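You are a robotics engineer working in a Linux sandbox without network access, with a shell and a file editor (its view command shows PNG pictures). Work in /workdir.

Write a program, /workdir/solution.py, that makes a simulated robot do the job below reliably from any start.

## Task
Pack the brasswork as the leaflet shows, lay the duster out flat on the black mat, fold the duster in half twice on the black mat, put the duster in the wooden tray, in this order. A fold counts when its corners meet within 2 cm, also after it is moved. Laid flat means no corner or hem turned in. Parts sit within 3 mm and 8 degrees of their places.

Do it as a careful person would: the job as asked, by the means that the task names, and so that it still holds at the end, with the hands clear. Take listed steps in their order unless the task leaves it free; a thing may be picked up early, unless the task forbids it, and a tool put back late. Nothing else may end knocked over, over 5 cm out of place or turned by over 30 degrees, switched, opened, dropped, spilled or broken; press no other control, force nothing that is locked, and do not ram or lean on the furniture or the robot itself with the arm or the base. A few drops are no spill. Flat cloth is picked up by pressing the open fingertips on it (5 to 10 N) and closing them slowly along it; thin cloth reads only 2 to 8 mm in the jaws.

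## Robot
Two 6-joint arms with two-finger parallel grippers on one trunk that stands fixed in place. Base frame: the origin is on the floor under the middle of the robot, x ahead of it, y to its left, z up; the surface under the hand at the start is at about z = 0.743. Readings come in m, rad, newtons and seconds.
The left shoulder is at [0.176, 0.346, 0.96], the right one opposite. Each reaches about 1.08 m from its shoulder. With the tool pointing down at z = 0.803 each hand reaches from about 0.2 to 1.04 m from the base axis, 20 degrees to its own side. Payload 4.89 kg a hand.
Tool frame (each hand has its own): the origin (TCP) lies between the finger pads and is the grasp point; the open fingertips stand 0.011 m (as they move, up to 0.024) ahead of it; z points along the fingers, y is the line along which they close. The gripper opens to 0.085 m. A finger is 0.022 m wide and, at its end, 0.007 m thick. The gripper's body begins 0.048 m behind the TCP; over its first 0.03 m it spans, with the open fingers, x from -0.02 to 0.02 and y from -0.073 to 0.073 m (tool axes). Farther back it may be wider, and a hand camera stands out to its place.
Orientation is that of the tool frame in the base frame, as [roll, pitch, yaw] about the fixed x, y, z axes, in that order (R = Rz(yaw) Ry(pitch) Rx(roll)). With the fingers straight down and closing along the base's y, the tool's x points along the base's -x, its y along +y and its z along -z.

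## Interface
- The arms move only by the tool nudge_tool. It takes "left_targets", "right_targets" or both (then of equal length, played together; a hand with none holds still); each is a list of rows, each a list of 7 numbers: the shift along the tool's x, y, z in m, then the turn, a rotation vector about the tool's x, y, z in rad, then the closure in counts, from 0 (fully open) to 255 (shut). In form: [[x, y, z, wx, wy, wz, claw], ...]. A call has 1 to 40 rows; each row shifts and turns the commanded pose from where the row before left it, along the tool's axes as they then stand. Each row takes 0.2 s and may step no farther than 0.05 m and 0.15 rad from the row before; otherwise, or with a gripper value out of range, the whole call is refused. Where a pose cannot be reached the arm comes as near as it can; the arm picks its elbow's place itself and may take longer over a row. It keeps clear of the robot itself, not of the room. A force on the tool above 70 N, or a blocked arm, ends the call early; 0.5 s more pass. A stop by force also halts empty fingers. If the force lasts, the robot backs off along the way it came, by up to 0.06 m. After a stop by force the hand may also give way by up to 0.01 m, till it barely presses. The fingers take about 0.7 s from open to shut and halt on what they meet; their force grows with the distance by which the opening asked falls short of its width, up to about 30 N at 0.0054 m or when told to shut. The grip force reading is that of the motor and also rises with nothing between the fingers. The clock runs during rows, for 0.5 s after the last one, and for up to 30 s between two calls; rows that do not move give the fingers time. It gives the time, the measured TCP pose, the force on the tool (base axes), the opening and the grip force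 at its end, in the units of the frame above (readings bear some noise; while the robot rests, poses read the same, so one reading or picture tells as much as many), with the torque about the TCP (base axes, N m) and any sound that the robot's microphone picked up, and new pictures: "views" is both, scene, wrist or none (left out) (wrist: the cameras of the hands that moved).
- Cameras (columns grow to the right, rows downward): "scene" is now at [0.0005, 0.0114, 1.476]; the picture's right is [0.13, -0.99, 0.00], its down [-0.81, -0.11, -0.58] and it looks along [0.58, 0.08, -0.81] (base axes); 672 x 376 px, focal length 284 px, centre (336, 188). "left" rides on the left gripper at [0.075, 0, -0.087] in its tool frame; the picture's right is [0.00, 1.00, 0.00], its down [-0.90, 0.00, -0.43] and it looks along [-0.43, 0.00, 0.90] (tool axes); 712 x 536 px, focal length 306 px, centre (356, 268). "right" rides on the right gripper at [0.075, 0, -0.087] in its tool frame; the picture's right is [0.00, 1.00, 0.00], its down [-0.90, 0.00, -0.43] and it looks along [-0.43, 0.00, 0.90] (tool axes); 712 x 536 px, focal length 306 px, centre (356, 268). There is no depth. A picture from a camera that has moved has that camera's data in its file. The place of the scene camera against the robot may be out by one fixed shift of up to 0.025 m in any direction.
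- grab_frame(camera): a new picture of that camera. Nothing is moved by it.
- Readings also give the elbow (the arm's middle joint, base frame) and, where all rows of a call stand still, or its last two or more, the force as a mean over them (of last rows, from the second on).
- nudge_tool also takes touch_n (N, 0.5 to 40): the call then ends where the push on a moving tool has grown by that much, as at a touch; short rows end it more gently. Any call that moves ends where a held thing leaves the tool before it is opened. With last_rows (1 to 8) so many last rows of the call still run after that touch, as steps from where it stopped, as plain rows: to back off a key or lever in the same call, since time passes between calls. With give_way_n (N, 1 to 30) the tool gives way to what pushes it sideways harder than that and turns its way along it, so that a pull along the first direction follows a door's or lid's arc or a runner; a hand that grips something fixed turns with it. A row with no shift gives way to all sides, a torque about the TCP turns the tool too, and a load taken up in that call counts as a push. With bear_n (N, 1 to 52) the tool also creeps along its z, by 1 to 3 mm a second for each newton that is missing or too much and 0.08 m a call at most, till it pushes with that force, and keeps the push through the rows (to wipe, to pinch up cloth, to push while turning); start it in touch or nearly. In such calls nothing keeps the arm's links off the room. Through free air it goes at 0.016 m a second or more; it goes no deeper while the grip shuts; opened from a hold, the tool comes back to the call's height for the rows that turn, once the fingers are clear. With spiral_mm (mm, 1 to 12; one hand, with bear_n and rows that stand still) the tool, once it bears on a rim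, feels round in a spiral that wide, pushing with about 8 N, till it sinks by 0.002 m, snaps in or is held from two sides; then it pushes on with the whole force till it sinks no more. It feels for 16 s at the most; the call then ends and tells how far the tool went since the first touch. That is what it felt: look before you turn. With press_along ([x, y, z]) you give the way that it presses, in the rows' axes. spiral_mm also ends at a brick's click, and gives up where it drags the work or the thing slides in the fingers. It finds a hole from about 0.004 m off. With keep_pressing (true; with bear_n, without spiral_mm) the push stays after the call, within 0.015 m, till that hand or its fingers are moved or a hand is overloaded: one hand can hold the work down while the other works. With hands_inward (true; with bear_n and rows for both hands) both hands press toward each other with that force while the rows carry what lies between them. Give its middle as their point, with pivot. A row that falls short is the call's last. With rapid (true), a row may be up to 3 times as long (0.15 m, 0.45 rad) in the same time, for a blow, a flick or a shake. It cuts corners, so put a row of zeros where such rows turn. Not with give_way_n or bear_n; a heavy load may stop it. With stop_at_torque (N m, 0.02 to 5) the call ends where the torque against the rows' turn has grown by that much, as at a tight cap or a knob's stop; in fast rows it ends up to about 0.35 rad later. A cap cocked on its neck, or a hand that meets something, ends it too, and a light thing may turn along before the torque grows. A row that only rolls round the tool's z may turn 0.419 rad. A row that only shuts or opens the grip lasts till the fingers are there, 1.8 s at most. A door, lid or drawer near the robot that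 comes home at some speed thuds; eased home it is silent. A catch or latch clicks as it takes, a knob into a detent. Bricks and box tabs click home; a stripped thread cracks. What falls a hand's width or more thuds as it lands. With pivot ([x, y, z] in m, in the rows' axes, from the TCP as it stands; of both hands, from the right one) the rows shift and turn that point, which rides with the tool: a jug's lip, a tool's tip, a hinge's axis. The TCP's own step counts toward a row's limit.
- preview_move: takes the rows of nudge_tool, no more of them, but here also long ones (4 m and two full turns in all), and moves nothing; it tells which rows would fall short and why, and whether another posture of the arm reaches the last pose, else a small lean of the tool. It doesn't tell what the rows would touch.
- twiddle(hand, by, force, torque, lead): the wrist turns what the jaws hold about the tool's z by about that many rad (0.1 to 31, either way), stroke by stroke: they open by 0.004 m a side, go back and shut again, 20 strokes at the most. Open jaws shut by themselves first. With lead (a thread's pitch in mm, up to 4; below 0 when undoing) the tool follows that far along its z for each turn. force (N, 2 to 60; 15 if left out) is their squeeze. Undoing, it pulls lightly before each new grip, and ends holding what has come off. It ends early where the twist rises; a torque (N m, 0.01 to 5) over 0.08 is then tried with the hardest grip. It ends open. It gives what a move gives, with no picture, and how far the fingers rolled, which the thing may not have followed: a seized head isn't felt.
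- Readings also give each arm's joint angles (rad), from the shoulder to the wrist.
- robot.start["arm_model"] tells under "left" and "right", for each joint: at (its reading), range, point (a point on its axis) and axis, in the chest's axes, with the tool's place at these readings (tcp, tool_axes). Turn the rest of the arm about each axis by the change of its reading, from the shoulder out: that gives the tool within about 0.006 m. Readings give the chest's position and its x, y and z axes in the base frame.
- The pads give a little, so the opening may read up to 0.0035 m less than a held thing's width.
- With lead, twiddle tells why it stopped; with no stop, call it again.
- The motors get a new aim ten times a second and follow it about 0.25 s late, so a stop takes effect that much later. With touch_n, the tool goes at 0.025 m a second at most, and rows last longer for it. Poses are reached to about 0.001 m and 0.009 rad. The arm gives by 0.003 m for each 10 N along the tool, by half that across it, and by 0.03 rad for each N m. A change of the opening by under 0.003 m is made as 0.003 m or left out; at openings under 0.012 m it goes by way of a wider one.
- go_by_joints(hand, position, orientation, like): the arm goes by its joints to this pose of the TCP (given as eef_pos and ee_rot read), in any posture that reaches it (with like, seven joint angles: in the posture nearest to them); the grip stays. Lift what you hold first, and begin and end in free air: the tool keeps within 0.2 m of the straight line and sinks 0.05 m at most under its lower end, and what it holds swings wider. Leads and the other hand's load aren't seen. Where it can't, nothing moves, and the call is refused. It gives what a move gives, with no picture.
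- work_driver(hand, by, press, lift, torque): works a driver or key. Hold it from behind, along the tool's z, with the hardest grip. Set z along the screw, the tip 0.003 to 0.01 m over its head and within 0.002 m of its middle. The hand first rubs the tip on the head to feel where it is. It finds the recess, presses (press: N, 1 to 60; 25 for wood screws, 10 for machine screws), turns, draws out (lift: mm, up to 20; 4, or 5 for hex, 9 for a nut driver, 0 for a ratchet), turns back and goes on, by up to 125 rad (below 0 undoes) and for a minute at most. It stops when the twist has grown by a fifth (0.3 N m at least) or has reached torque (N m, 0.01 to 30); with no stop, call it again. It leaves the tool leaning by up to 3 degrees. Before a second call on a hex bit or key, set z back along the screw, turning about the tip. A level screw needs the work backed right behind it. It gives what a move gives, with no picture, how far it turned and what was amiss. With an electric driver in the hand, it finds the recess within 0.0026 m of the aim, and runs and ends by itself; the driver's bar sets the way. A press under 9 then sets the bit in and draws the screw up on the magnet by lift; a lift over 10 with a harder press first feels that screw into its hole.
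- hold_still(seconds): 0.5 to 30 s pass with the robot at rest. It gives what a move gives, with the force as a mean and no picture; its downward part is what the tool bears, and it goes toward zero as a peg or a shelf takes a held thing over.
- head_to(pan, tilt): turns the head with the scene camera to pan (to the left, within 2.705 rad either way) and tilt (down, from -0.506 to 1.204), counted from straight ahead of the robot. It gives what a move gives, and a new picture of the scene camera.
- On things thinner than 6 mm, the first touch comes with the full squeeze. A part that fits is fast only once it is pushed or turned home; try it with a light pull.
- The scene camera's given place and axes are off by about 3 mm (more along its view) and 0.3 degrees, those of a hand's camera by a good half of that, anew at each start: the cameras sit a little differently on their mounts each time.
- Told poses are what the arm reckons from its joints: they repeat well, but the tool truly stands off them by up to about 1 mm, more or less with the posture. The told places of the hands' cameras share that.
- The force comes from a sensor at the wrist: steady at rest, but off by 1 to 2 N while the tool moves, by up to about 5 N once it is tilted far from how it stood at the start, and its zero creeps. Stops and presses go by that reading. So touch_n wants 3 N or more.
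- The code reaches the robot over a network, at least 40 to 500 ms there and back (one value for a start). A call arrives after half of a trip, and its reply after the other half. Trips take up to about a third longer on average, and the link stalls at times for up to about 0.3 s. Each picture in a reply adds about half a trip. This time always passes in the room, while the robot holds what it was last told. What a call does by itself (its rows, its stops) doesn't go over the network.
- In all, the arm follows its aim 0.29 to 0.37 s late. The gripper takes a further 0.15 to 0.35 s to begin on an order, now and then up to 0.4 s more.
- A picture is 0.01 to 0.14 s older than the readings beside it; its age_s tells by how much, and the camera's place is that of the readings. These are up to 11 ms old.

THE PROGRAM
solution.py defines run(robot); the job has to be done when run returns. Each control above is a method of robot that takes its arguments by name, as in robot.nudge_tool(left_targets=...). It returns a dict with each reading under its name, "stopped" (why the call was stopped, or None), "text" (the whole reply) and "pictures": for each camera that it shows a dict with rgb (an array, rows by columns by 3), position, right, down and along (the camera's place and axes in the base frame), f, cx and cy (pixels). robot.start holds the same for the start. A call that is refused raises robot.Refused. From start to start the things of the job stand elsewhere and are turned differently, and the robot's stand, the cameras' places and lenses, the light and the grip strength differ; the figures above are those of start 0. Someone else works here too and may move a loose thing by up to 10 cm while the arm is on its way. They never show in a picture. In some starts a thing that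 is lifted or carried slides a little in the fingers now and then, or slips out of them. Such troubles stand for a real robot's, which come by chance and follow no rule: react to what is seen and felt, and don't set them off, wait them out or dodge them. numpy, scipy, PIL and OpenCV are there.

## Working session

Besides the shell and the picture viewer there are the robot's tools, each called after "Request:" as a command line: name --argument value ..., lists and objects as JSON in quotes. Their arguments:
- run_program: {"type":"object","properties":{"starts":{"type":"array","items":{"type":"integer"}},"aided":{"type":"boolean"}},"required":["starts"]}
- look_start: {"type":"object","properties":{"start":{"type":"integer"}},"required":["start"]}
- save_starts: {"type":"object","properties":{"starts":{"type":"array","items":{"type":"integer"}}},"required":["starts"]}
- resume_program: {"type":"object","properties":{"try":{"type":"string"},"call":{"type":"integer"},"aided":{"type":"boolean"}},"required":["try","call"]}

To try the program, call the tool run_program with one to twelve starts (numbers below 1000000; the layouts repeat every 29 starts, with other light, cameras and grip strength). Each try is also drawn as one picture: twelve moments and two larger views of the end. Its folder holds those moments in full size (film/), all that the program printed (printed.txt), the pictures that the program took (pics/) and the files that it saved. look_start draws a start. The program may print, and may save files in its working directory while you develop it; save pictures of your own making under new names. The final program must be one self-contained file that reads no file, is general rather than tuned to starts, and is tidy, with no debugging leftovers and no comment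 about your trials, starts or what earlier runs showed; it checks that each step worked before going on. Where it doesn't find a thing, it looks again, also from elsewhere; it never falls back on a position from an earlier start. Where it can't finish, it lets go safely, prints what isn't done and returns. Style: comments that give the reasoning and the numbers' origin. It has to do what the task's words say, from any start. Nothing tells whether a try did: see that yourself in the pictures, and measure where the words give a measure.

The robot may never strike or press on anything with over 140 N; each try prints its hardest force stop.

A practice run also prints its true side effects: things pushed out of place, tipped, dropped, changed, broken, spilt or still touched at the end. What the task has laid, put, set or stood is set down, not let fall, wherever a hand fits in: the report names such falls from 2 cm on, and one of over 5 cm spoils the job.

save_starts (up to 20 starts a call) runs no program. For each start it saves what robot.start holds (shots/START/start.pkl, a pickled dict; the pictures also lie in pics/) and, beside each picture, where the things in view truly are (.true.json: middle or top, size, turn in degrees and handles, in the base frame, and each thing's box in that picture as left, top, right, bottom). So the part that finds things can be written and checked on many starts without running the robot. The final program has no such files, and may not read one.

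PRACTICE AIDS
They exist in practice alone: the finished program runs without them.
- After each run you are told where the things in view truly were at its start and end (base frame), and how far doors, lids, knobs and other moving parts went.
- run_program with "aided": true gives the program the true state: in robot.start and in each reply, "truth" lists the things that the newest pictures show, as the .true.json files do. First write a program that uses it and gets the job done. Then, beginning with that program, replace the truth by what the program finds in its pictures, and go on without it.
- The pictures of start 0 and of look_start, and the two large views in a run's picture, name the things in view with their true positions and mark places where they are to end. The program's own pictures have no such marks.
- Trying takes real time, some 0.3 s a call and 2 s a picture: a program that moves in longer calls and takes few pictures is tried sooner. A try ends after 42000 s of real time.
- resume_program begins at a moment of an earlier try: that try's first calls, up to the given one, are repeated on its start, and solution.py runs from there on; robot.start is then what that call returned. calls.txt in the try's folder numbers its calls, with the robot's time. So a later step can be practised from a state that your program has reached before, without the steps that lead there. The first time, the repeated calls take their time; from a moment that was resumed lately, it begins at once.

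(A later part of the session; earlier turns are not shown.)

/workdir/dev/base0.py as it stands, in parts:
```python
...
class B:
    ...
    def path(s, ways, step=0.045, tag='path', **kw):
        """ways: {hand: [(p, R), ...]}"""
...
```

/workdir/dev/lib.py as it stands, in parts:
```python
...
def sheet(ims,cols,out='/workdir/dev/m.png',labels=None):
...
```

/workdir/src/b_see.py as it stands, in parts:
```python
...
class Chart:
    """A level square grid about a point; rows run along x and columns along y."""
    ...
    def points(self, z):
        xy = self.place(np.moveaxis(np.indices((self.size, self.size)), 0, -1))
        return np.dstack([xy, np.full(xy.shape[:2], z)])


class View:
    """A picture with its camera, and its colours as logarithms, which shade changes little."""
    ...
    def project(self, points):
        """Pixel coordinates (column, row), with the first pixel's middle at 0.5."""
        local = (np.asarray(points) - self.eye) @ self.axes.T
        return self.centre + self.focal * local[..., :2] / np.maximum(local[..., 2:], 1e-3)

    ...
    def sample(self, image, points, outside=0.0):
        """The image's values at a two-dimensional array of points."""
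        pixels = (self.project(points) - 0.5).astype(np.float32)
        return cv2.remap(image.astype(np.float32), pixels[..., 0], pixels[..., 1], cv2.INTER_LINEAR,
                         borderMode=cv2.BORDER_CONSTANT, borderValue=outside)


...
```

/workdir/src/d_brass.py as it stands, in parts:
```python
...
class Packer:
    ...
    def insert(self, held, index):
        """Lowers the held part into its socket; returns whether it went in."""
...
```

```bash
cd /workdir; for f in dev/harness.py dev/cl.py dev/fix.py dev/e8.py dev/build.sh dev/br.sh dev/steps.py dev/lib.py dev/stw.py; do echo "## $f"; cat $f; done
```

```text
## dev/harness.py

# ---- development harness (not part of the final program)
import sys, traceback, pickle, functools
np.set_printoptions(suppress=True, precision=4, linewidth=220)
TRUTH = {'now': None}
class Spy:
    def __init__(s, robot):
        s._r = robot; s.start = robot.start; s.Refused = robot.Refused; s.n = 0; TRUTH['now'] = robot.start.get('truth')
    def __getattr__(s, name):
        f = getattr(s._r, name)
        def call(**kw):
            r = f(**kw); s.n += 1
            if r.get('truth') is not None: TRUTH['now'] = r['truth']
            o = {k: v for k, v in kw.items() if not k.endswith('_targets')}
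            line = '  #%d %s %s' % (s.n, name, o or '')
            for h in ('left', 'right'):
                if h + '_targets' in kw and h + '_eef_pos' in r:
                    line += ' %s[%d] %s F%s gap %.4f' % (h[0].upper(), len(kw[h + '_targets']), np.array(r[h + '_eef_pos']), r[h + '_contact_force'], r[h + '_finger_gap'])
            if 'time' in r: line += ' t=%.1f' % r['time']
            if r.get('stopped'): line += ' STOP: ' + r['stopped'][:110]
            tx = r.get('text', '')
            if name == 'preview_move': line += ' PREVIEW ' + repr({k: v for k, v in r.items() if k not in ('truth',)})[:0] + r['text'][:150]; tx = ''
            for key in ('short', 'sound', 'heard', 'spiral', 'felt', 'thud'):
                for ln in tx.split('\n'):
                    if key in ln and 'STOP' not in line: line += ' NOTE: ' + ln[:200]; break
            print(line)
            return r
        return call
def true(name): return [t for t in (TRUTH['now'] or []) if t['name'] == name]
def fmt(v):
    if isinstance(v, Thing):
        s = '%s %s yaw %.3f m %.2f' % (v.kind.name, v.foot, v.yaw, v.match)
        up = v.rotation.apply(UP)
        if abs(up[2]) < 0.9999: s += ' up %s' % up
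        T = [dict(t, centre=t.get('centre', t.get('top'))) for t in true(v.kind.name)]
        if T and v.foot[2] > 0.5:
            t = min(T, key=lambda t: np.linalg.norm(np.array(t['centre']) - v.middle))
            s += ' (err mm %s tilt %s yaw %s)' % (np.round((v.middle + (v.rotation.apply([0.0015, 0, 0]) if v.kind is LAMP else 0) - t['centre']) * 1000, 1), t.get('tilt'), t.get('yaw'))
        return s
    if isinstance(v, Grasp): return 'Grasp %s yaw %.2f pitch %.2f skew %.1f merit %.4f' % (v.position, v.yaw, v.pitch, v.skew, v.merit)
    if isinstance(v, (list, tuple)): return '[' + '; '.join(fmt(x) for x in v) + ']'
    if isinstance(v, np.ndarray) and v.size > 30: return '<%s>' % (v.shape,)
    if isinstance(v, float): return '%.4f' % v
    return repr(v)[:300] if not isinstance(v, np.ndarray) else str(v).replace('\n', '')
def watch(owner, *names, after=None):
    for name in names:
        f = getattr(owner, name) if owner is not None else globals()[name]
        def wrapper(*a, _f=f, _n=name, **k):
            r = _f(*a, **k); print(_n.upper(), fmt(r), after(*a) if after else ''); return r
        if owner is None: globals()[name] = wrapper
        else: setattr(owner, name, wrapper)
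def logged(main):
    def run(robot):
        old = sys.stdout; sys.stdout = open('log.txt', 'w', buffering=1)
        try: main(Spy(robot))
        except Exception: traceback.print_exc(file=sys.stdout); print('CRASH', sys.exc_info()[1], file=old)
        finally:
            if robot.start.get('truth') is not None: robot.head_to(pan=2.6, tilt=-0.4)  # shortens the report
            sys.stdout.close(); sys.stdout = old
    return run
def trues():
    return ' '.join('%s%s/%s/%s' % (t['name'].split()[-1][0], np.round(np.array(t['centre']) * 1000).astype(int).tolist(), t['tilt'], t['yaw']) for t in TRUTH['now'] or [] if t['name'] in (LAMP.name, VALVE.name, CUP.name, WHISTLE.name)).replace(', ', ',')
watch(None, 'find_block', 'find_parts')
watch(Packer, 'approach', 'take', 'insert', 'set_aside')
watch(Packer, 'calibrate', after=lambda s: (s.arms.camera_error[LEFT], fmt(s.block)))
watch(Packer, 'inspect', after=lambda s, i: (i, s.filled, trues()))
## dev/cl.py
LAYOUTS = np.array([[0.629, -0.112, 0.891, -0.583], [0.682, -0.125, 1.02, -0.545], [0.67, -0.223, 0.964, -0.677], [0.705, -0.227, 1.088, -0.612], [0.533, -0.141, 0.921, -0.507], [0.63, -0.171, 1.027, -0.516], [0.542, -0.159, 0.946, -0.509], [0.678, -0.157, 1.016, -0.578], [0.607, -0.258, 1.045, -0.565], [0.501, -0.133, 0.878, -0.511], [0.63, -0.224, 1.047, -0.571], [0.739, -0.169, 0.979, -0.643], [0.609, -0.121, 0.961, -0.526], [0.689, -0.176, 1.036, -0.591], [0.556, -0.121, 0.971, -0.464], [0.579, -0.204, 1.041, -0.461], [0.702, -0.192, 0.934, -0.681], [0.598, -0.153, 1.027, -0.467], [0.634, -0.157, 0.967, -0.575], [0.676, -0.209, 1.114, -0.53], [0.643, -0.254, 1.057, -0.587], [0.565, -0.169, 0.906, -0.585], [0.652, -0.131, 1.044, -0.505], [0.718, -0.172, 1.054, -0.584], [0.725, -0.16, 1.064, -0.581], [0.596, -0.236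, 1.001, -0.585], [0.481, -0.262, 0.965, -0.47], [0.637, -0.159, 1.074, -0.469], [0.708, -0.167, 0.923, -0.641]])

def layout():
    C = np.array(true('duster')[0]['own_corners'])
    return int(np.linalg.norm(LAYOUTS - np.r_[C[0, :2], C[2, :2]], axis=1).argmin())
def corners(tag=''):
    d = true('duster')
    if d:
        C = np.array(d[0]['own_corners']); D = np.linalg.norm(C[:, None] - C[None], axis=2) * 1000
        s = ' '.join(str(np.round(c * 1000).astype(int).tolist()) for c in C) + ' top %s open %s' % (d[0]['top_z'], d[0]['lies_open'])
        if d[0]['lies_open'] < 0.7: s += ' MISS 03:%.0f 12:%.0f' % (D[0, 3], D[1, 2])
        if d[0]['lies_open'] < 0.4: s += ' 01:%.0f 23:%.0f max %.0f' % (D[0, 1], D[2, 3], D.max())
        print('DUSTER', tag, s.replace(', ', ',')); return C
SHOT = [0]
_look = Arms.look
def look(self, hand):
    v = _look(self, hand)
    if SHOT[0] >= 0 and getattr(self, 'save', False):
        SHOT[0] += 1; pickle.dump(dict(pic=dict(rgb=v.rgb, position=v.eye, right=v.axes[0], down=v.axes[1], along=v.axes[2], f=v.focal, cx=v.centre[0], cy=v.centre[1]), truth=TRUTH['now']), open('v%02d.pkl' % SHOT[0], 'wb'))
    return v
Arms.look = look
_see = Duster.see
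def see(self, *a, **k):
    o = _see(self, *a, **k)
    print('SEE v%02d' % SHOT[0], ' '.join(str(np.round(c * 1000).astype(int).tolist()) for c in o.corners).replace(', ', ','), 'area %.3f yaw %.2f' % (o.area / SIDE ** 2, o.yaw)); corners(); return o
Duster.see = see
_slide = Duster.slide
def slide(self, tracks, *a, **k):
    print('SLIDE', {h[0]: (np.round(t[0], 3).tolist(), np.round(t[-1], 3).tolist()) for h, t in tracks.items()}, a, k)
    r = _slide(self, tracks, *a, **k); print('SLID', r, {h[0]: np.round(self.arms.rotation(h).apply([0, 0, -1]), 2).tolist() for h in tracks}); return r
Duster.slide = slide
_send = Arms.send
def send(self, rows, **o):
    r = _send(self, rows, **o)
    return r
Arms.send = send
watch(Duster, 'locate', 'take', 'fold', 'stow')
def peek(self, holds, tag):
    for h in holds: self.arms.look(h.hand)
    corners(tag + ' v%02d' % SHOT[0])
Duster.peek = peek

def note(self, hold, tag):
    if getattr(self, 'notes', False):
        self.arms.look(hold.hand); corners('note %s %s v%02d' % (hold.hand[0], tag.replace(' ', ''), SHOT[0]))
Duster.note = note
## dev/fix.py

DROPS = {}
def fixture(n):
    """Drops parts on purpose, to practise the recovery."""
    rng = np.random.default_rng(n)
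    for k, index in enumerate(rng.permutation(6)[:3]): DROPS[int(index)] = int((n + k) % 4)
    _insert = Packer.insert
    def insert(self, held, index):
        if index not in DROPS: return _insert(self, held, index)
        mode = DROPS.pop(index); arms = self.arms
        target = seat(self.block, index); rotation = target.rotation * held.rotation.inv()
        position = at(target.foot, BLOCK_TOP + 0.004) - rotation.apply(held.foot)
        lift, over = self.way_to(held, position, rotation)
        arms.move({LEFT: [lift]})
        share = [0.0, 0.45, 1.0, 0.0][mode]
        p = lift[0] + share * (over[0] - lift[0])
        if mode == 2: arms.go(LEFT, p + [*rng.normal(0, 0.004, 2), 0], rotation, rest=1)
        else:
            arms.go(LEFT, at(p, max(p[2], 0.85)), down(rng.uniform(-1.5, 1.5), [-0.6, -0.5, 0, -1.1][mode]), rest=1)
        arms.grip([LEFT], 0.06, rows=3); print('DROPPED', index, mode)
        arms.go(LEFT, at(arms.position(LEFT), 0.9), down())
        return False
    Packer.insert = insert
## dev/e8.py

@logged
def run(robot):
    n = layout()
    A, B = {0:(0,0),3:(1,0),5:(0,1),9:(1,1),11:(0,0),15:(1,0),19:(0,1),20:(1,1),22:(0,0),23:(1,0),26:(0,1),28:(1,1)}.get(n,(0,0))
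    P.update([dict(), dict(tab=(0.035, 0.055, 0.065), force={1: 10, 2: 9, 4: 14}, release=(0.035, 0.045))][A])
    P.update([dict(), dict(carry=0.05)][B])
    print('layout', n, 'A', A, 'B', B)
    fixture(n)
    arms = Arms(robot)
    arms.go(RIGHT, [0.55, -0.35, 1.0], down())
    p = Packer(arms); p.calibrate()
    d = Duster(arms)
    d.mat = d.locate(LEFT, MAT, MAT_HALF, [p.block.foot[:2] - [0.035, 0.395]])
    try: p.pack(d.mat)
    except Trouble as t: print('TROUBLE', t)
    except Exception: traceback.print_exc(file=sys.stdout)
    print('PACKED')
    arms.save = True
    d.tray = d.locate(RIGHT, TRAY, TRAY_HALF, [d.mat.foot[:2] + [-0.05, -0.42]])
    o = d.lay_flat(d.mat.foot[:2] + [0.22, -0.4])
    print('FLAT')
    if not any(d.fold(o, {RIGHT: (FAR_RIGHT, NEAR_RIGHT), LEFT: (FAR_LEFT, NEAR_LEFT)}, 1) for _ in range(3)): return
    o = d.see(o.centre - [0.095, 0], 0.17)
    d.look_close(o.corners[1], unit([-1, -1])); corners('close one v%02d' % SHOT[0])
    print('FOLD1')
    d.notes = True
    if not any(d.fold(o, {RIGHT: (NEAR_RIGHT, NEAR_LEFT), LEFT: (FAR_RIGHT, FAR_LEFT)}, 2) for _ in range(2)): return
    d.look_close(o.corners[0], unit([-1, 1])); corners('close mat v%02d' % SHOT[0])
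    o = d.see(o.centre + [0, 0.095], 0.14)
    print('FOLD2')
    if not any(d.stow(o) for _ in range(3)): return
    o = d.see(d.tray.foot[:2], 0.14)
    d.look_close(o.corners[0], unit([-1, 1])); corners('close tray v%02d' % SHOT[0])
    print('DONE', d.tray.foot)
## dev/build.sh
#!/bin/bash
# build.sh [experiment file]
cd /workdir
if [ -z "$1" ]; then cat src/*.py > solution.py; else cat src/*.py dev/harness.py "$@" > solution.py; fi
python -c "import ast;ast.parse(open('solution.py').read())" && python -c "import solution" && date
## dev/br.sh
#!/bin/bash
# brief brass report
for d in "$@"; do echo "== $d $(head -1 $d/log.txt)"; sed '/^PACKED/q' $d/log.txt | grep -E "^(FIND_PARTS|APPROACH|TAKE|INSERT|SET_ASIDE|INSPECT|DROPPED|TROUBLE|Traceback|[A-Za-z]*Error)|STOP|NOTE" | grep -v "touch_n.*STOP.*push" | python -c "
import sys,re
o=[]
for l in sys.stdin:
    w=l.split()
    if w[0]=='FIND_PARTS': o.append('S(%s)'%''.join(n[0]+('' if 'up [' not in r else '-') for n,r in re.findall(r'(lamp|valve|cup|whistle) ([^;]*)',l)))
    elif w[0]=='APPROACH':
        m=re.search(r'(lamp|valve|cup|whistle).* m (\S+)( up \[.*?\])?( \(err mm \[(.*?)\] tilt (\S+))?',l); g=re.search(r'pitch (\S+) skew (\S+) merit (\S+?)\]',l)
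        up=float(m.group(3)[5:-1].split()[2]) if m.group(3) else 1
        e=[float(x) for x in m.group(5).split()] if m.group(5) else [0,0,0]
        o.append('| %s%s m%s e%.0f t%s %s'%(m.group(1)[0],{1:'',0:'-ly',-1:'-up'}[round(up)],m.group(2)[1:],sum(x*x for x in e)**.5,m.group(6),'p%g'%float(g.group(1))+(' sk'+g.group(2) if float(g.group(2)) else '')+(' M%.0f'%(1000*float(g.group(3))) if float(g.group(3))<0 else '') if g else 'NONE'))
    elif w[0]=='TAKE': o.append('MISS' if w[1]=='None' else '')
    elif w[0]=='INSERT': o.append('in' if 'True' in l else 'NOTIN')
    elif w[0]=='SET_ASIDE': o.append('aside' if 'True' in l else 'lost')
    elif w[0]=='INSPECT': o.append(''.join(re.findall(r'\d',re.search(r'\{.*\}|set\(\)',l).group(0))) or '{}')
    elif w[0]=='DROPPED': o.append('DROP'+w[2])
    elif w[0][0]=='#':
        t=re.split('STOP: |NOTE: ',l)[1]; o.append(w[0]+':'+('slip' if 'left the tool' in t else 'spiral' if 'spiral' in l else 'reach' if 'reach' in t else 'thud' if 'thud' in t else 'r'+re.search(r'row (\d+)',t).group(1) if 'touch_n' in l else t[:50].strip()))
    else: o.append(l.strip())
print(' '.join(x for x in o if x))"; done
## dev/steps.py
import sys,re,numpy as np
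g=lambda l:np.array([eval(x) for x in re.findall(r'\[[-\d,]+\]',l)])
f=lambda v:'('+','.join('%d'%x for x in v)+')'
part=sys.argv[1]
for D in sys.argv[2:]:
    L=open(D+'/log.txt').read().split('\n'); print(D[9:],L[0])
    if part not in L: continue
    i=L.index(part); base=g([l for l in L[:i] if l.startswith('DUSTER')][-1]); out=[]
    print('    start',''.join(f(base[k]-base[0]) for k in (1,2,3)))
    last=None
    for l in L[i+1:]:
        if l.startswith('FOLD2'): break
        if l.startswith('DUSTER ') and l.split()[1][0]!='[':
            C=g(l); w=l.split(); tag=''.join(w[2:4]) if w[1]=='note' else w[1]
            if part=='FOLD1' and (tag[1:4] in('bea','shu','pit') or tag=='taken'): out.append(tag+':'+','.join('%d'%v for v in (C-base)[[0,3],1]))
            elif part=='FOLD1' and tag[1:] in('lifted','over'): out.append(tag+':'+','.join('%d'%v for v in (C-base)[[0,3],1]))
            elif part=='FOLD2' and tag[1:4]=='bea': pass
            else: out.append(tag+''.join(f(C[k]-C[0]) for k in (1,2,3)))
        if l.startswith(('TAKE F','FOLD F','STOW F')) or 'limit' in l: out.append('!'+(l[:10] if 'limit' not in l else re.search(r'#\d+',l).group(0)+re.search(r'at \d+ N',l).group(0))+('\n   ' if l[0] in 'FS' else ''))
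    print('   ',' '.join(out))
## dev/lib.py
import sys,pickle,glob,json,time,os
for _f in sorted(glob.glob('/workdir/src/[a-y]_*.py')): exec(compile(open(_f).read(),_f,'exec'))
from PIL import Image, ImageDraw
np.set_printoptions(suppress=True,precision=3,linewidth=200)
def loadview(path):
    d=json.load(open(path.replace('.png','.json'))); d['rgb']=np.array(Image.open(path).convert('RGB')); return View(d)
def overlay(view,things,zoom=1):
    im=paint(view,things,np.zeros((view.light.shape[0]*zoom,view.light.shape[1]*zoom),np.uint8),0,zoom)
    o=cv2.resize(view.rgb,None,fx=zoom,fy=zoom); o[cv2.Laplacian(im,cv2.CV_8U)>0]=(255,0,255); return o[::-1,::-1]
def sheet(ims,cols,out='/workdir/dev/m.png',labels=None):
    h=max(i.shape[0] for i in ims); w=max(i.shape[1] for i in ims)
    M=Image.new('RGB',(w*cols,h*((len(ims)+cols-1)//cols)))
    for k,i in enumerate(ims):
        i=Image.fromarray(np.ascontiguousarray(i))
        if labels: ImageDraw.Draw(i).text((3,3),str(labels[k]),fill=(255,0,255))
        M.paste(i,(w*(k%cols),h*(k//cols)))
    M.save(out)
## dev/stw.py
import sys,re,numpy as np
def rel(l):
    C=np.array([eval(x) for x in re.findall(r'\[-?\d+,-?\d+,-?\d+\]',l)[:4]]); return C
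def f(C): return ''.join('(%d,%d,%d)'%tuple(c-C[0]) for c in C[1:])
for d in sys.argv[1:]:
    L=open(d+'/log.txt').read().split('\n')
    i=[k for k,l in enumerate(L) if l.startswith('FOLD2')]
    if not i: continue
    before=[l for l in L[:i[0]] if l.startswith('DUSTER')][-1]
    after=[l for l in L[i[0]:] if l.startswith('DUSTER')]
    if not after: continue
    gaps=[re.findall(r'gap ([\d.]+)',l)[-1] for l in L[i[0]:] if 'R[' in l and 'gap' in l]
    gaps=[g for g in gaps if float(g)<0.0135][-2:]
    st=[k for k,l in enumerate(L) if l.startswith('STOW')]
    fin=[l for l in L[st[-1]:] if l.startswith('DUSTER')][0] if st else after[-1]
    A,B=rel(before),rel(fin)
    mx=lambda C:np.linalg.norm(C[:,None]-C[None],axis=2).max()
    print(d[5:], f(A),'%2.0f'%mx(A),'->',f(B),'%2.0f'%mx(B),' d',f((B-A)),gaps)
```

```bash
cd /workdir; for d in runs/026_*; do echo "== $d $(head -1 $d/log.txt)"; sed -n '/^PACKED/,$p' $d/log.txt | grep -E "^(SEE|DUSTER|FLAT|FOLD[12])" | awk '/^FLAT/{f=1; print p1; print p2} {if(f)print; p1=p2; p2=$0}' | grep -vE "note|taken|carried" | cut -c1-150 | head -12; done 2>&1 | head -90
```

```text
== runs/026_start145 layout 0 A 0 B 0
SEE v06 [340,245] [343,-135] [717,-139] [714,240] area 0.987 yaw -0.00
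DUSTER  [341,248,744] [344,-133,744] [719,-138,744] [716,244,744] top 0.746 open 1.0
FLAT
SEE v11 [342,249] [331,-126] [522,-154] [529,241] area 0.507 yaw -0.05
DUSTER  [341,248,744] [344,-133,744] [331,-123,745] [346,251,746] top 0.763 open 0.52 MISS 03:6 12:16
DUSTER close one v12 [341,248,744] [344,-133,744] [331,-123,745] [346,251,746] top 0.763 open 0.52 MISS 03:6 12:16
FOLD1
DUSTER close mat v22 [342,247,744] [361,249,755] [344,253,747] [351,245,746] top 0.778 open 0.26 MISS 03:9 12:19 01:22 23:11 max 22
SEE v23 [344,254] [333,61] [541,66] [529,231] area 0.255 yaw -0.02
DUSTER  [342,247,744] [361,249,755] [344,253,747] [351,245,746] top 0.778 open 0.26 MISS 03:9 12:19 01:22 23:11 max 22
FOLD2
SEE v28 [349,-252] [366,-437] [567,-416] [540,-251] area 0.253 yaw 0.09
== runs/026_start148 layout 3 A 1 B 0
SEE v06 [442,144] [448,-238] [825,-237] [815,143] area 0.984 yaw 0.01
DUSTER  [442,145,744] [449,-237,744] [828,-236,744] [816,146,744] top 0.748 open 1.0
FLAT
SEE v11 [444,146] [436,-229] [629,-253] [630,140] area 0.504 yaw -0.03
DUSTER  [443,145,744] [449,-237,744] [436,-226,746] [447,147,746] top 0.763 open 0.52 MISS 03:5 12:17
DUSTER close one v12 [443,145,744] [449,-237,744] [436,-226,746] [447,147,746] top 0.763 open 0.52 MISS 03:5 12:17
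FOLD1
DUSTER close mat v22 [443,144,744] [457,143,760] [444,157,746] [450,145,746] top 0.781 open 0.27 MISS 03:7 12:24 01:21 23:13 max 24
SEE v23 [443,158] [435,-35] [641,-23] [613,169] area 0.265 yaw 0.06
DUSTER  [443,144,744] [457,143,760] [444,157,746] [450,145,746] top 0.781 open 0.27 MISS 03:7 12:24 01:21 23:13 max 24
FOLD2
SEE v28 [466,-372] [469,-571] [677,-552] [651,-360] area 0.273 yaw 0.07
== runs/026_start150 layout 5 A 0 B 1
SEE v06 [440,247] [444,-133] [820,-137] [815,242] area 0.987 yaw 0.00
DUSTER  [441,247,744] [445,-133,744] [821,-139,744] [817,243,744] top 0.746 open 1.0
FLAT
SEE v11 [440,247] [434,-127] [625,-153] [631,244] area 0.508 yaw -0.04
DUSTER  [442,247,744] [445,-133,744] [433,-125,745] [447,250,747] top 0.763 open 0.52 MISS 03:7 12:14
DUSTER close one v12 [442,247,744] [445,-133,744] [433,-125,745] [447,250,747] top 0.763 open 0.52 MISS 03:7 12:14
FOLD1
DUSTER close mat v22 [442,247,744] [456,256,752] [443,251,747] [449,248,745] top 0.782 open 0.26 MISS 03:7 12:15 01:18 23:7 max 18
SEE v23 [442,251] [434,62] [641,79] [617,265] area 0.259 yaw 0.06
DUSTER  [442,247,744] [456,256,752] [443,251,747] [449,248,745] top 0.782 open 0.26 MISS 03:7 12:15 01:18 23:7 max 18
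FOLD2
SEE v28 [485,-234] [478,-421] [681,-417] [675,-230] area 0.262 yaw 0.01
== runs/026_start154 layout 9 A 1 B 1
SEE v05 [292,241] [302,-139] [678,-134] [666,245] area 0.983 yaw 0.02
DUSTER  [292,241,744] [303,-140,744] [681,-135,744] [667,246,744] top 0.746 open 1.0
FLAT
SEE v10 [291,241] [299,-136] [486,-156] [485,242] area 0.506 yaw -0.01
DUSTER  [292,241,744] [303,-140,744] [295,-130,746] [301,244,746] top 0.763 open 0.52 MISS 03:10 12:13
DUSTER close one v11 [292,241,744] [303,-140,744] [295,-130,746] [301,244,746] top 0.763 open 0.52 MISS 03:10 12:13
FOLD1
DUSTER close mat v21 [292,241,744] [296,223,763] [296,244,748] [300,240,746] top 0.767 open 0.27 MISS 03:8 12:26 01:26 23:6 max 26
SEE v22 [294,244] [292,58] [492,69] [471,261] area 0.260 yaw 0.06
DUSTER  [292,241,744] [296,223,763] [296,244,748] [300,240,746] top 0.767 open 0.27 MISS 03:8 12:26 01:26 23:6 max 26
FOLD2
SEE v27 [323,-223] [321,-425] [512,-415] [517,-226] area 0.260 yaw 0.00
== runs/026_start156 layout 11 A 0 B 0
SEE v05 [443,198] [447,-183] [826,-183] [817,198] area 0.990 yaw 0.01
DUSTER  [443,197,744] [447,-184,744] [825,-184,747] [815,198,744] top 0.748 open 1.0
FLAT
SEE v10 [443,198] [445,-181] [631,-201] [633,195] area 0.508 yaw -0.02
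DUSTER  [443,197,744] [447,-184,744] [440,-176,745] [448,199,746] top 0.763 open 0.51 MISS 03:6 12:11
DUSTER close one v11 [443,197,744] [447,-184,744] [440,-176,745] [448,199,746] top 0.763 open 0.51 MISS 03:6 12:11
FOLD1
DUSTER close mat v21 [443,197,744] [442,205,752] [436,208,745] [452,195,746] top 0.772 open 0.27 MISS 03:9 12:10 01:11 23:21 max 21
SEE v22 [436,209] [441,21] [643,29] [619,231] area 0.268 yaw 0.07
DUSTER  [443,197,744] [442,205,752] [436,208,745] [452,195,746] top 0.772 open 0.27 MISS 03:9 12:10 01:11 23:21 max 21
FOLD2
SEE v27 [475,-292] [462,-487] [653,-492] [665,-294] area 0.264 yaw -0.04
== runs/026_start160 layout 15 A 1 B 0
SEE v07 [392,245] [400,-137] [777,-133] [768,248] area 0.993 yaw 0.02
DUSTER  [391,244,744] [401,-138,744] [779,-134,744] [767,249,744] top 0.747 open 1.0
FLAT
SEE v12 [391,244] [397,-133] [585,-152] [581,245] area 0.509 yaw -0.01
DUSTER  [391,244,744] [402,-138,744] [393,-127,746] [397,242,753] top 0.763 open 0.52 MISS 03:11 12:14
DUSTER close one v13 [391,244,744] [402,-138,744] [393,-127,746] [397,242,753] top 0.763 open 0.52 MISS 03:11 12:14
FOLD1
DUSTER close mat v23 [391,242,744] [412,254,765] [396,270,748] [396,242,746] top 0.779 open 0.28 MISS 03:5 12:28 01:32 23:28 max 32
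SEE v24 [396,273] [387,71] [594,77] [570,254] area 0.269 yaw 0.00
DUSTER  [391,242,744] [412,254,765] [396,270,748] [396,242,746] top 0.779 open 0.28 MISS 03:5 12:28 01:32 23:28 max 32
FOLD2
SEE v29 [429,-224] [405,-429] [605,-438] [611,-247] area 0.279 yaw -0.08
== runs/026_start164 layout 19 A 0 B 1
SEE v05 [440,197] [440,-183] [817,-190] [814,189] area 0.988 yaw -0.01
DUSTER  [440,199,744] [440,-182,744] [819,-190,744] [814,192,744] top 0.745 open 1.0
FLAT
SEE v10 [440,203] [432,-177] [615,-205] [625,191] area 0.499 yaw -0.05
DUSTER  [441,199,744] [441,-182,744] [431,-173,745] [440,203,747] top 0.773 open 0.51 MISS 03:5 12:13
DUSTER close one v11 [441,199,744] [441,-182,744] [431,-173,745] [440,203,747] top 0.773 open 0.51 MISS 03:5 12:13
FOLD1
DUSTER close mat v21 [445,197,744] [452,216,751] [439,211,745] [452,193,745] top 0.777 open 0.27 MISS 03:8 12:15 01:21 23:22 max 24
SEE v22 [438,212] [433,24] [639,23] [629,215] area 0.269 yaw 0.01
DUSTER  [445,197,744] [452,216,751] [439,211,745] [452,193,745] top 0.777 open 0.27 MISS 03:8 12:15 01:21 23:22 max 24
FOLD2
```

```bash
cd /workdir; cat > dev/v1.py <<'EOF'
import sys; sys.path.insert(0,'dev')
from lib import *
import re
def lv(d,n):
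    q=pickle.load(open('%s/v%02d.pkl'%(d,n),'rb')); return View(q['pic']),q['truth']
def plan(v,centre,half,cell,z=0.748):
    ch=Chart(centre,half,cell); pts=ch.points(z)
    im=np.dstack([v.sample(v.rgb[...,k],pts) for k in range(3)]).astype(np.uint8)
    return ch,im
def tagged(d,tag):
    for l in open(d+'/log.txt'):
        m=re.match(r'DUSTER '+tag+r' v(\d+)',l)
        if m: yield int(m.group(1))
def tc(truth): return np.array([t for t in truth if t['name']=='duster'][0]['own_corners'])
if __name__=='__main__':
    ims=[];lab=[]
    for d in sys.argv[3:]:
        for n in tagged(d,sys.argv[1]):
            v,t=lv(d,n+int(sys.argv[2])); C=tc(t)
            im=v.rgb.copy()
            for k,p in enumerate(v.project(C)): cv2.circle(im,tuple(p.astype(int)),2,[(255,0,0),(0,0,255),(255,0,255),(0,255,255)][k],-1)
            ims.append(im[::-1,::-1][130:,60:-60]); lab.append(d[-3:])
    sheet(ims,3,labels=lab)
EOF
python dev/v1.py 'close mat' 1 runs/026_start{145,150,156,164,165,167,171,173,160}
```

```text
(no output)
```

View /workdir/dev/m.png

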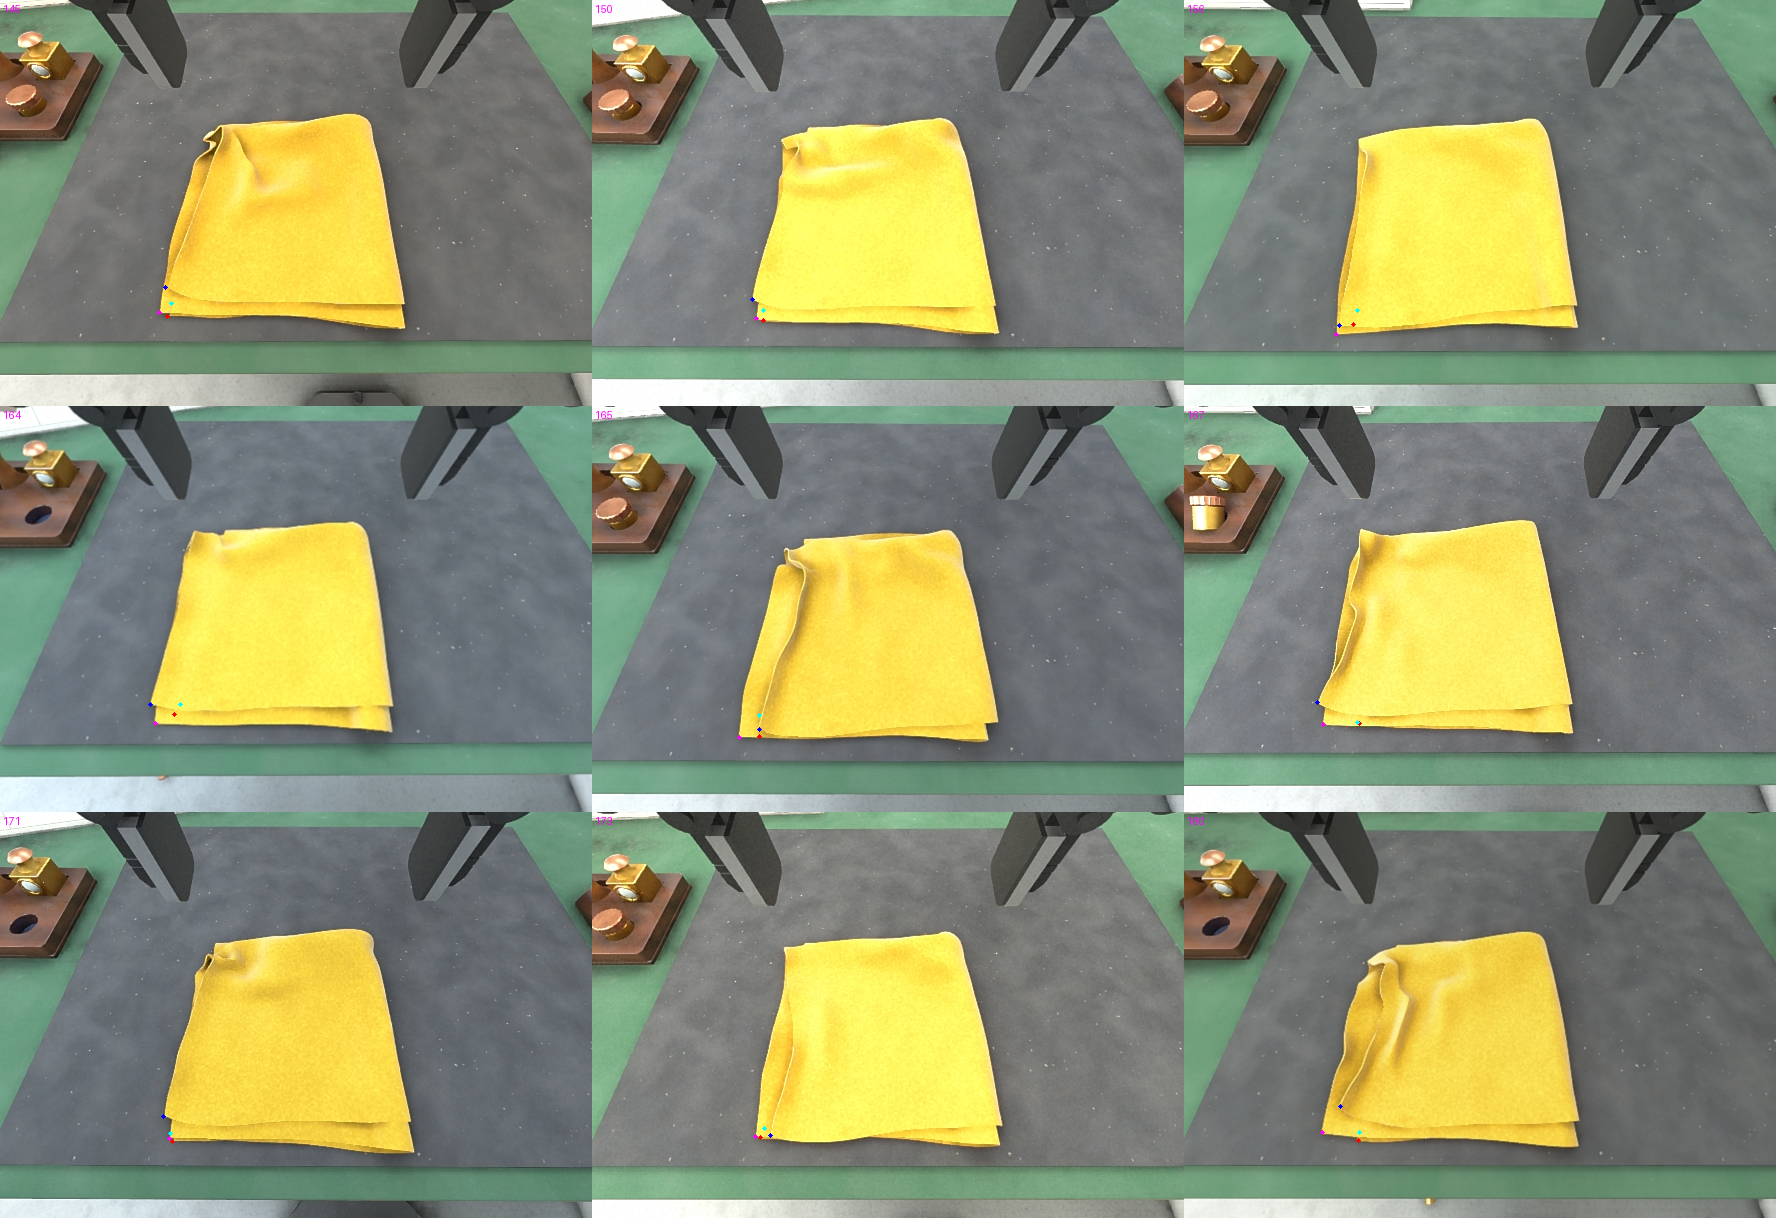

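```bash
cd /workdir; python dev/steps.py FOLD1 runs/026_start{145,150,156,164,165,167,171,173} runs/025_* 2>&1 | cut -c1-330 | head -70
```

```text
start145 layout 0 A 0 B 0
    start (3,-381,0)(-10,-371,1)(5,3,2)
    rshut:-1,-1 lshut:-1,-6 taken:-1,-6 rlifted:-1,-6 rover:-1,-6 carried(21,-52,18)(6,-51,25)(9,-2,2) close(19,2,11)(2,6,3)(9,-2,2)
start150 layout 5 A 0 B 1
    start (3,-380,0)(-9,-372,1)(5,3,3)
    rshut:0,-1 lshut:0,-2 taken:0,-2 rlifted:0,-2 rover:0,-2 carried(18,-53,19)(4,-52,25)(7,1,2) close(14,9,8)(1,4,3)(7,1,1)
start156 layout 11 A 0 B 0
    start (4,-381,0)(-3,-373,1)(5,2,2)
    rshut:0,-1 lshut:0,-5 taken:0,-5 rlifted:0,-5 rover:0,-5 carried(10,-56,22)(0,-54,27)(10,-2,2) close(-1,8,8)(-7,11,1)(9,-2,2)
start164 layout 19 A 0 B 1
    start (0,-381,0)(-10,-372,1)(-1,4,3)
    rshut:-1,-3 lshut:-2,-10 taken:-2,-10 rlifted:-2,-10 rover:-2,-10 carried(13,-53,19)(-1,-50,28)(7,-4,2) close(7,19,7)(-6,14,1)(7,-4,1)
start165 layout 20 A 1 B 1
    start (8,-378,1)(-3,-367,1)(13,1,2)
    rshut:0,0 lshut:0,0 taken:0,0 rlifted:0,0 rover:0,0 carried(15,-60,31)(9,-59,36)(14,2,2) close(4,-4,15)(-1,14,4)(14,3,2)
start167 layout 22 A 0 B 0
    start (3,-380,0)(-2,-372,4)(-4,3,4)
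    rshut:-2,-3 lshut:-2,-5 taken:-2,-5 rlifted:-2,-5 rover:-2,-5 carried(4,-44,10)(-4,-42,19)(0,1,2) close(13,32,12)(-1,29,0)(0,1,2)
start171 layout 26 A 0 B 1
    start (12,-379,2)(0,-372,2)(4,3,4)
    rshut:0,0 lshut:0,-1 taken:0,-1 rlifted:0,-1 rover:0,-1 carried(21,-57,17)(6,-51,31)(4,2,2) close(16,8,8)(2,2,3)(5,2,1)
start173 layout 28 A 1 B 1
    start (3,-381,0)(-3,-372,1)(6,-1,7)
    rshut:-1,-1 lshut:-1,-3 taken:-1,-3 rlifted:-1,-3 rover:-1,-3 carried(8,-68,25)(4,-68,26)(6,-3,2) close(1,-12,13)(1,3,3)(6,-3,2)
start116 layout 0 V 0 S 0
    start (7,-379,0)(3,-379,2)(2,-8,13)
    rbear52:0,0 rbear52:0,0 rbear52:0,0 rbear52:0,0 rbear52:0,0 rbear34:0,0 rbear17:0,0 rshut:0,0 lbear52:0,0 lbear52:0,0 lbear52:0,0 lbear52:0,0 lbear52:0,0 lbear34:0,0 lbear17:0,0 lshut:0,0 taken:0,0 rlifted:0,0 rdown(67,-355,0)(25,-372,16)(3,-8,13) ropened(68,-355,0)(19,-380,0)(3,-8,13) !FOLD False
    rbear52:0,0 rbear52:0,0 rbear52:0,0 rbear52:0,0 rbear34:0,0 rbear17:0,0 rshut:0,0 lbear52:0,0 lbear52:0,0 lbear52:0,0 lbear52:0,0 lbear52:0,0 lbear34:0,0 lbear17:0,0 lshut:0,0 taken:0,0 rlifted:0,0 rdown(69,-353,0)(33,-371,11)(3,-8,13) ropened(69,-353,0)(25,-377,0)(3,-8,13) !FOLD False
    rbear52:0,0 rbear52:0,0 rbear52:0,0 rbear52:0,0 rbear34:0,0 rbear17:0,0 rshut:0,0 lbear52:0,0 lbear52:0,0 lbear52:0,0 lbear52:0,0 lbear52:0,0 lbear34:0,0 lbear17:0,0 lshut:0,0 taken:0,0 rlifted:0,0 rdown(69,-354,0)(32,-370,10)(3,-8,13) ropened(69,-354,0)(25,-374,0)(3,-8,13) !FOLD False
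   
start117 layout 1 V 1 S 0
    start (3,-382,1)(2,-384,3)(3,-8,9)
    rbear52:0,0 rbear52:0,0 rbear52:0,0 rbear52:0,0 rbear34:0,-1 rbear17:0,-1 rshut:0,-1 lbear52:0,-1 lbear52:0,-1 lbear52:0,-1 lbear52:0,-1 lbear52:0,-1 lbear34:0,-1 lbear17:0,-2 lshut:0,-2 taken:0,-2 rlifted:0,-2 rdown(52,-365,0)(19,-373,14)(3,-12,7) ropened(52,-365,0)(18,-386,0)(3,-12,7) !FOLD False
    rbear52:0,-4 rbear52:0,-4 rbear52:0,-4 rbear34:0,-4 rbear17:0,-4 rshut:0,-4 lbear52:0,-4 lbear52:0,-4 lbear52:0,-4 lbear52:0,-4 lbear52:0,-4 lbear34:0,-4 lbear17:0,-4 lshut:0,-4 taken:0,-4 rlifted:0,-4 rover:0,-4 carried(113,-176,18)(7,-64,19)(2,-11,2) ropened(114,-175,16)(5,-14,16)(2,-12,2) runrolled(115,-171,14)(3,-12,7)(2
start118 layout 2 V 2 S 0
    start (7,-380,0)(4,-379,1)(5,-2,2)
    rbear52:0,0 rbear52:0,0 rbear52:0,0 rbear52:0,0 rbear34:0,0 !#86at 101 N rbear17:0,-1 !TAKE False rdown(21,-376,7)(18,-381,6)(5,-4,2) ropened(19,-378,0)(11,-382,0)(5,-4,2) !FOLD False
    rbear52:0,-2 rbear52:0,-2 rbear52:0,-2 rbear52:0,-2 rbear52:0,-2 rbear34:0,-3 rbear17:0,-4 !#111at 84 N !TAKE False rdown(30,-358,26)(22,-357,33)(4,-6,2) ropened(22,-375,0)(13,-379,3)(4,-6,2) !FOLD False
    rbear52:-1,-5 rbear52:-1,-5 rbear52:-1,-5 rbear34:-1,-5 rbear17:-1,-5 rshut:-1,-14 rpitched:-1,-14 lbear52:-1,-14 lbear52:-1,-14 lbear52:-1,-14 lbear52:-1,-14 lbear52:-1,-14 lbear34:-1,-14 lbear17:-1,-14 lshut:-1,-14 taken:-1,-14 rlifted:-1,-14 rdown(30,-370,14)(28,-372,15)(-2,-15,2) ropened(25,-378,0)(22,-380,0)(-2,-15,2) !
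   
start120 layout 4 V 0 S 1
    start (9,-380,0)(6,-377,1)(8,-3,2)
    rbear52:0,0 rbear52:0,0 rbear52:0,0 rbear52:0,0 rbear34:0,0 rbear17:-1,-1 rshut:-1,-7 lbear52:-1,-10 lbear34:-2,-12 lbear17:-2,-12 lshut:-2,-12 taken:-2,-13 rlifted:-2,-12 rover:-2,-12 carried(37,-72,19)(17,-53,41)(2,-13,2) ropened(36,-72,22)(2,9,23)(2,-13,2) runrolled(15,0,22)(2,18,0)(2,-13,2) rironed(18,-3,27)(0,16,5)(2,-1
start121 layout 5 V 1 S 1
    start (7,-379,0)(1,-377,0)(-2,-7,2)
    rbear52:0,0 rbear52:0,0 rbear52:0,0 rbear34:0,0 rbear17:0,0 rshut:0,0 lbear52:0,0 lbear52:0,0 lbear52:0,0 lbear52:0,0 lbear52:0,0 lbear34:0,0 lbear17:0,0 lshut:0,0 taken:0,0 rlifted:0,0 rover:0,0 carried(14,-64,22)(6,-60,27)(0,-7,1) ropened(13,-15,15)(5,-1,8)(0,-7,1) runrolled(10,8,4)(4,0,3)(0,-7,1) rironed(14,10,6)(5,0,4)(0
start124 layout 8 V 2 S 1
    start (7,-381,0)(3,-381,2)(1,-4,3)
    rbear52:0,0 rbear52:0,0 rbear52:0,0 rbear34:0,0 rbear17:0,-1 rshut:-1,-1 rpitched:-1,-1 lbear52:-1,-1 lbear52:-1,-1 lbear52:-1,-1 lbear34:-1,-2 lbear17:-1,-2 lshut:-1,-2 taken:-1,-2 rlifted:-1,-2 rover:-1,-2 carried(20,-51,26)(7,-44,36)(2,-5,2) ropened(17,-32,27)(7,0,9)(2,-5,2) runrolled(13,-17,16)(5,1,3)(2,-5,2) rironed(12,
start126 layout 10 V 0 S 2
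    start (8,-381,0)(7,-380,1)(6,-6,7)
    rbear52:0,0 rbear52:0,0 rbear52:0,0 rbear52:0,0 rbear34:0,0 rbear17:-2,-2 rshut:-2,-2 lbear52:-2,-2 lbear52:-2,-2 lbear52:-2,-2 lbear52:-2,-2 lbear52:-2,-2 lbear34:-2,-2 lbear17:-2,-2 lshut:-2,-2 taken:-2,-2 rlifted:-2,-2 rover:-2,-2 carried(22,-52,28)(17,-54,46)(6,-5,4) ropened(12,-36,30)(3,6,9)(6,-5,2) runrolled(8,-6,16)(3
start127 layout 11 V 1 S 2
    start (5,-381,0)(6,-381,2)(1,-6,3)
    rbear52:0,0 rbear52:0,0 rbear52:0,0 rbear52:0,0 rbear34:0,0 rbear17:0,0 !#87at 70 N rshut:0,0 lbear52:0,0 lbear52:0,0 lbear52:0,0 lbear52:0,0 lbear52:0,0 lbear34:0,0 lbear17:0,0 lshut:0,0 taken:0,0 rlifted:0,0 rover:0,0 carried(6,-62,24)(2,-55,24)(1,-6,2) ropened(0,-14,13)(4,-2,12)(1,-6,2) runrolled(-7,-3,7)(-3,3,4)(1,-6,2) 
start128 layout 12 V 2 S 2
    start (-2,-380,0)(-8,-379,2)(0,-3,2)
    rbear52:0,0 rbear52:0,0 rbear52:0,0 rbear34:0,0 rbear17:0,0 rshut:0,-2 rpitched:0,-2 lbear52:-1,-2 lbear52:-1,-2 lbear34:-1,-2 lbear17:-1,-2 lshut:-1,-2 taken:-1,-2 rlifted:-1,-2 rover:-1,-2 carried(21,-55,24)(7,-56,36)(1,-4,2) ropened(17,-23,17)(9,0,10)(1,-4,2) runrolled(10,-17,15)(3,2,2)(1,-4,2) rironed(11,-17,17)(4,3,3)(3
start129 layout 13 V 0 S 3
    start (6,-382,0)(-1,-381,2)(1,-4,2)
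    rbear52:0,0 rbear52:0,0 rbear52:0,0 rbear52:0,0 rbear34:0,0 rbear17:0,0 rshut:-1,0 lbear52:-1,-1 lbear52:-1,-1 lbear52:-1,-1 lbear52:-1,-1 lbear52:-1,-1 lbear34:-1,-1 lbear17:-1,-1 lshut:-1,-1 taken:-1,-1 rlifted:-1,-1 rover:-1,-1 carried(15,-61,19)(2,-53,22)(2,-3,2) ropened(11,-13,15)(7,2,11)(2,-4,2) runrolled(7,-8,12)(6,4,
start130 layout 14 V 1 S 3
    start (13,-380,0)(9,-376,1)(8,-1,3)
    rbear52:0,0 rbear52:0,0 rbear52:0,0 rbear52:0,0 rbear34:0,0 rbear17:0,0 rshut:0,0 lbear52:0,-1 lbear52:0,-1 lbear52:0,-1 lbear52:0,-1 lbear52:0,-1 lbear34:0,-1 lbear17:0,-1 lshut:0,-1 taken:0,-1 rlifted:0,-1 rover:0,-1 carried(11,-61,19)(7,-59,24)(11,-2,2) ropened(7,-12,14)(3,-2,10)(10,-2,2) runrolled(6,-10,11)(2,-1,4)(10,-2
start137 layout 21 V 2 S 3
    start (9,-381,0)(8,-379,2)(7,-3,2)
    rbear52:0,0 rbear52:0,0 rbear52:0,0 rbear34:0,0 rbear17:0,0 !#89at 84 N !TAKE False rdown(42,-363,0)(26,-367,23)(7,-3,2) ropened(38,-371,0)(19,-374,27)(7,-3,2) !FOLD False
    rbear52:0,0 rbear52:0,0 rbear52:0,0 rbear52:0,0 rbear52:0,0 rbear34:0,0 rbear17:0,0 rshut:0,-3 rpitched:0,-3 lbear52:0,-3 lbear52:0,-3 lbear52:0,-3 lbear34:0,-3 lbear17:0,-3 lshut:0,-3 taken:0,-3 rlifted:0,-3 rover:0,-3 carried(33,-66,33)(11,-38,46)(7,-6,2) ropened(16,-23,22)(12,5,5)(7,-6,2) runrolled(14,-22,20)(10,5,4)(7,-6
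```

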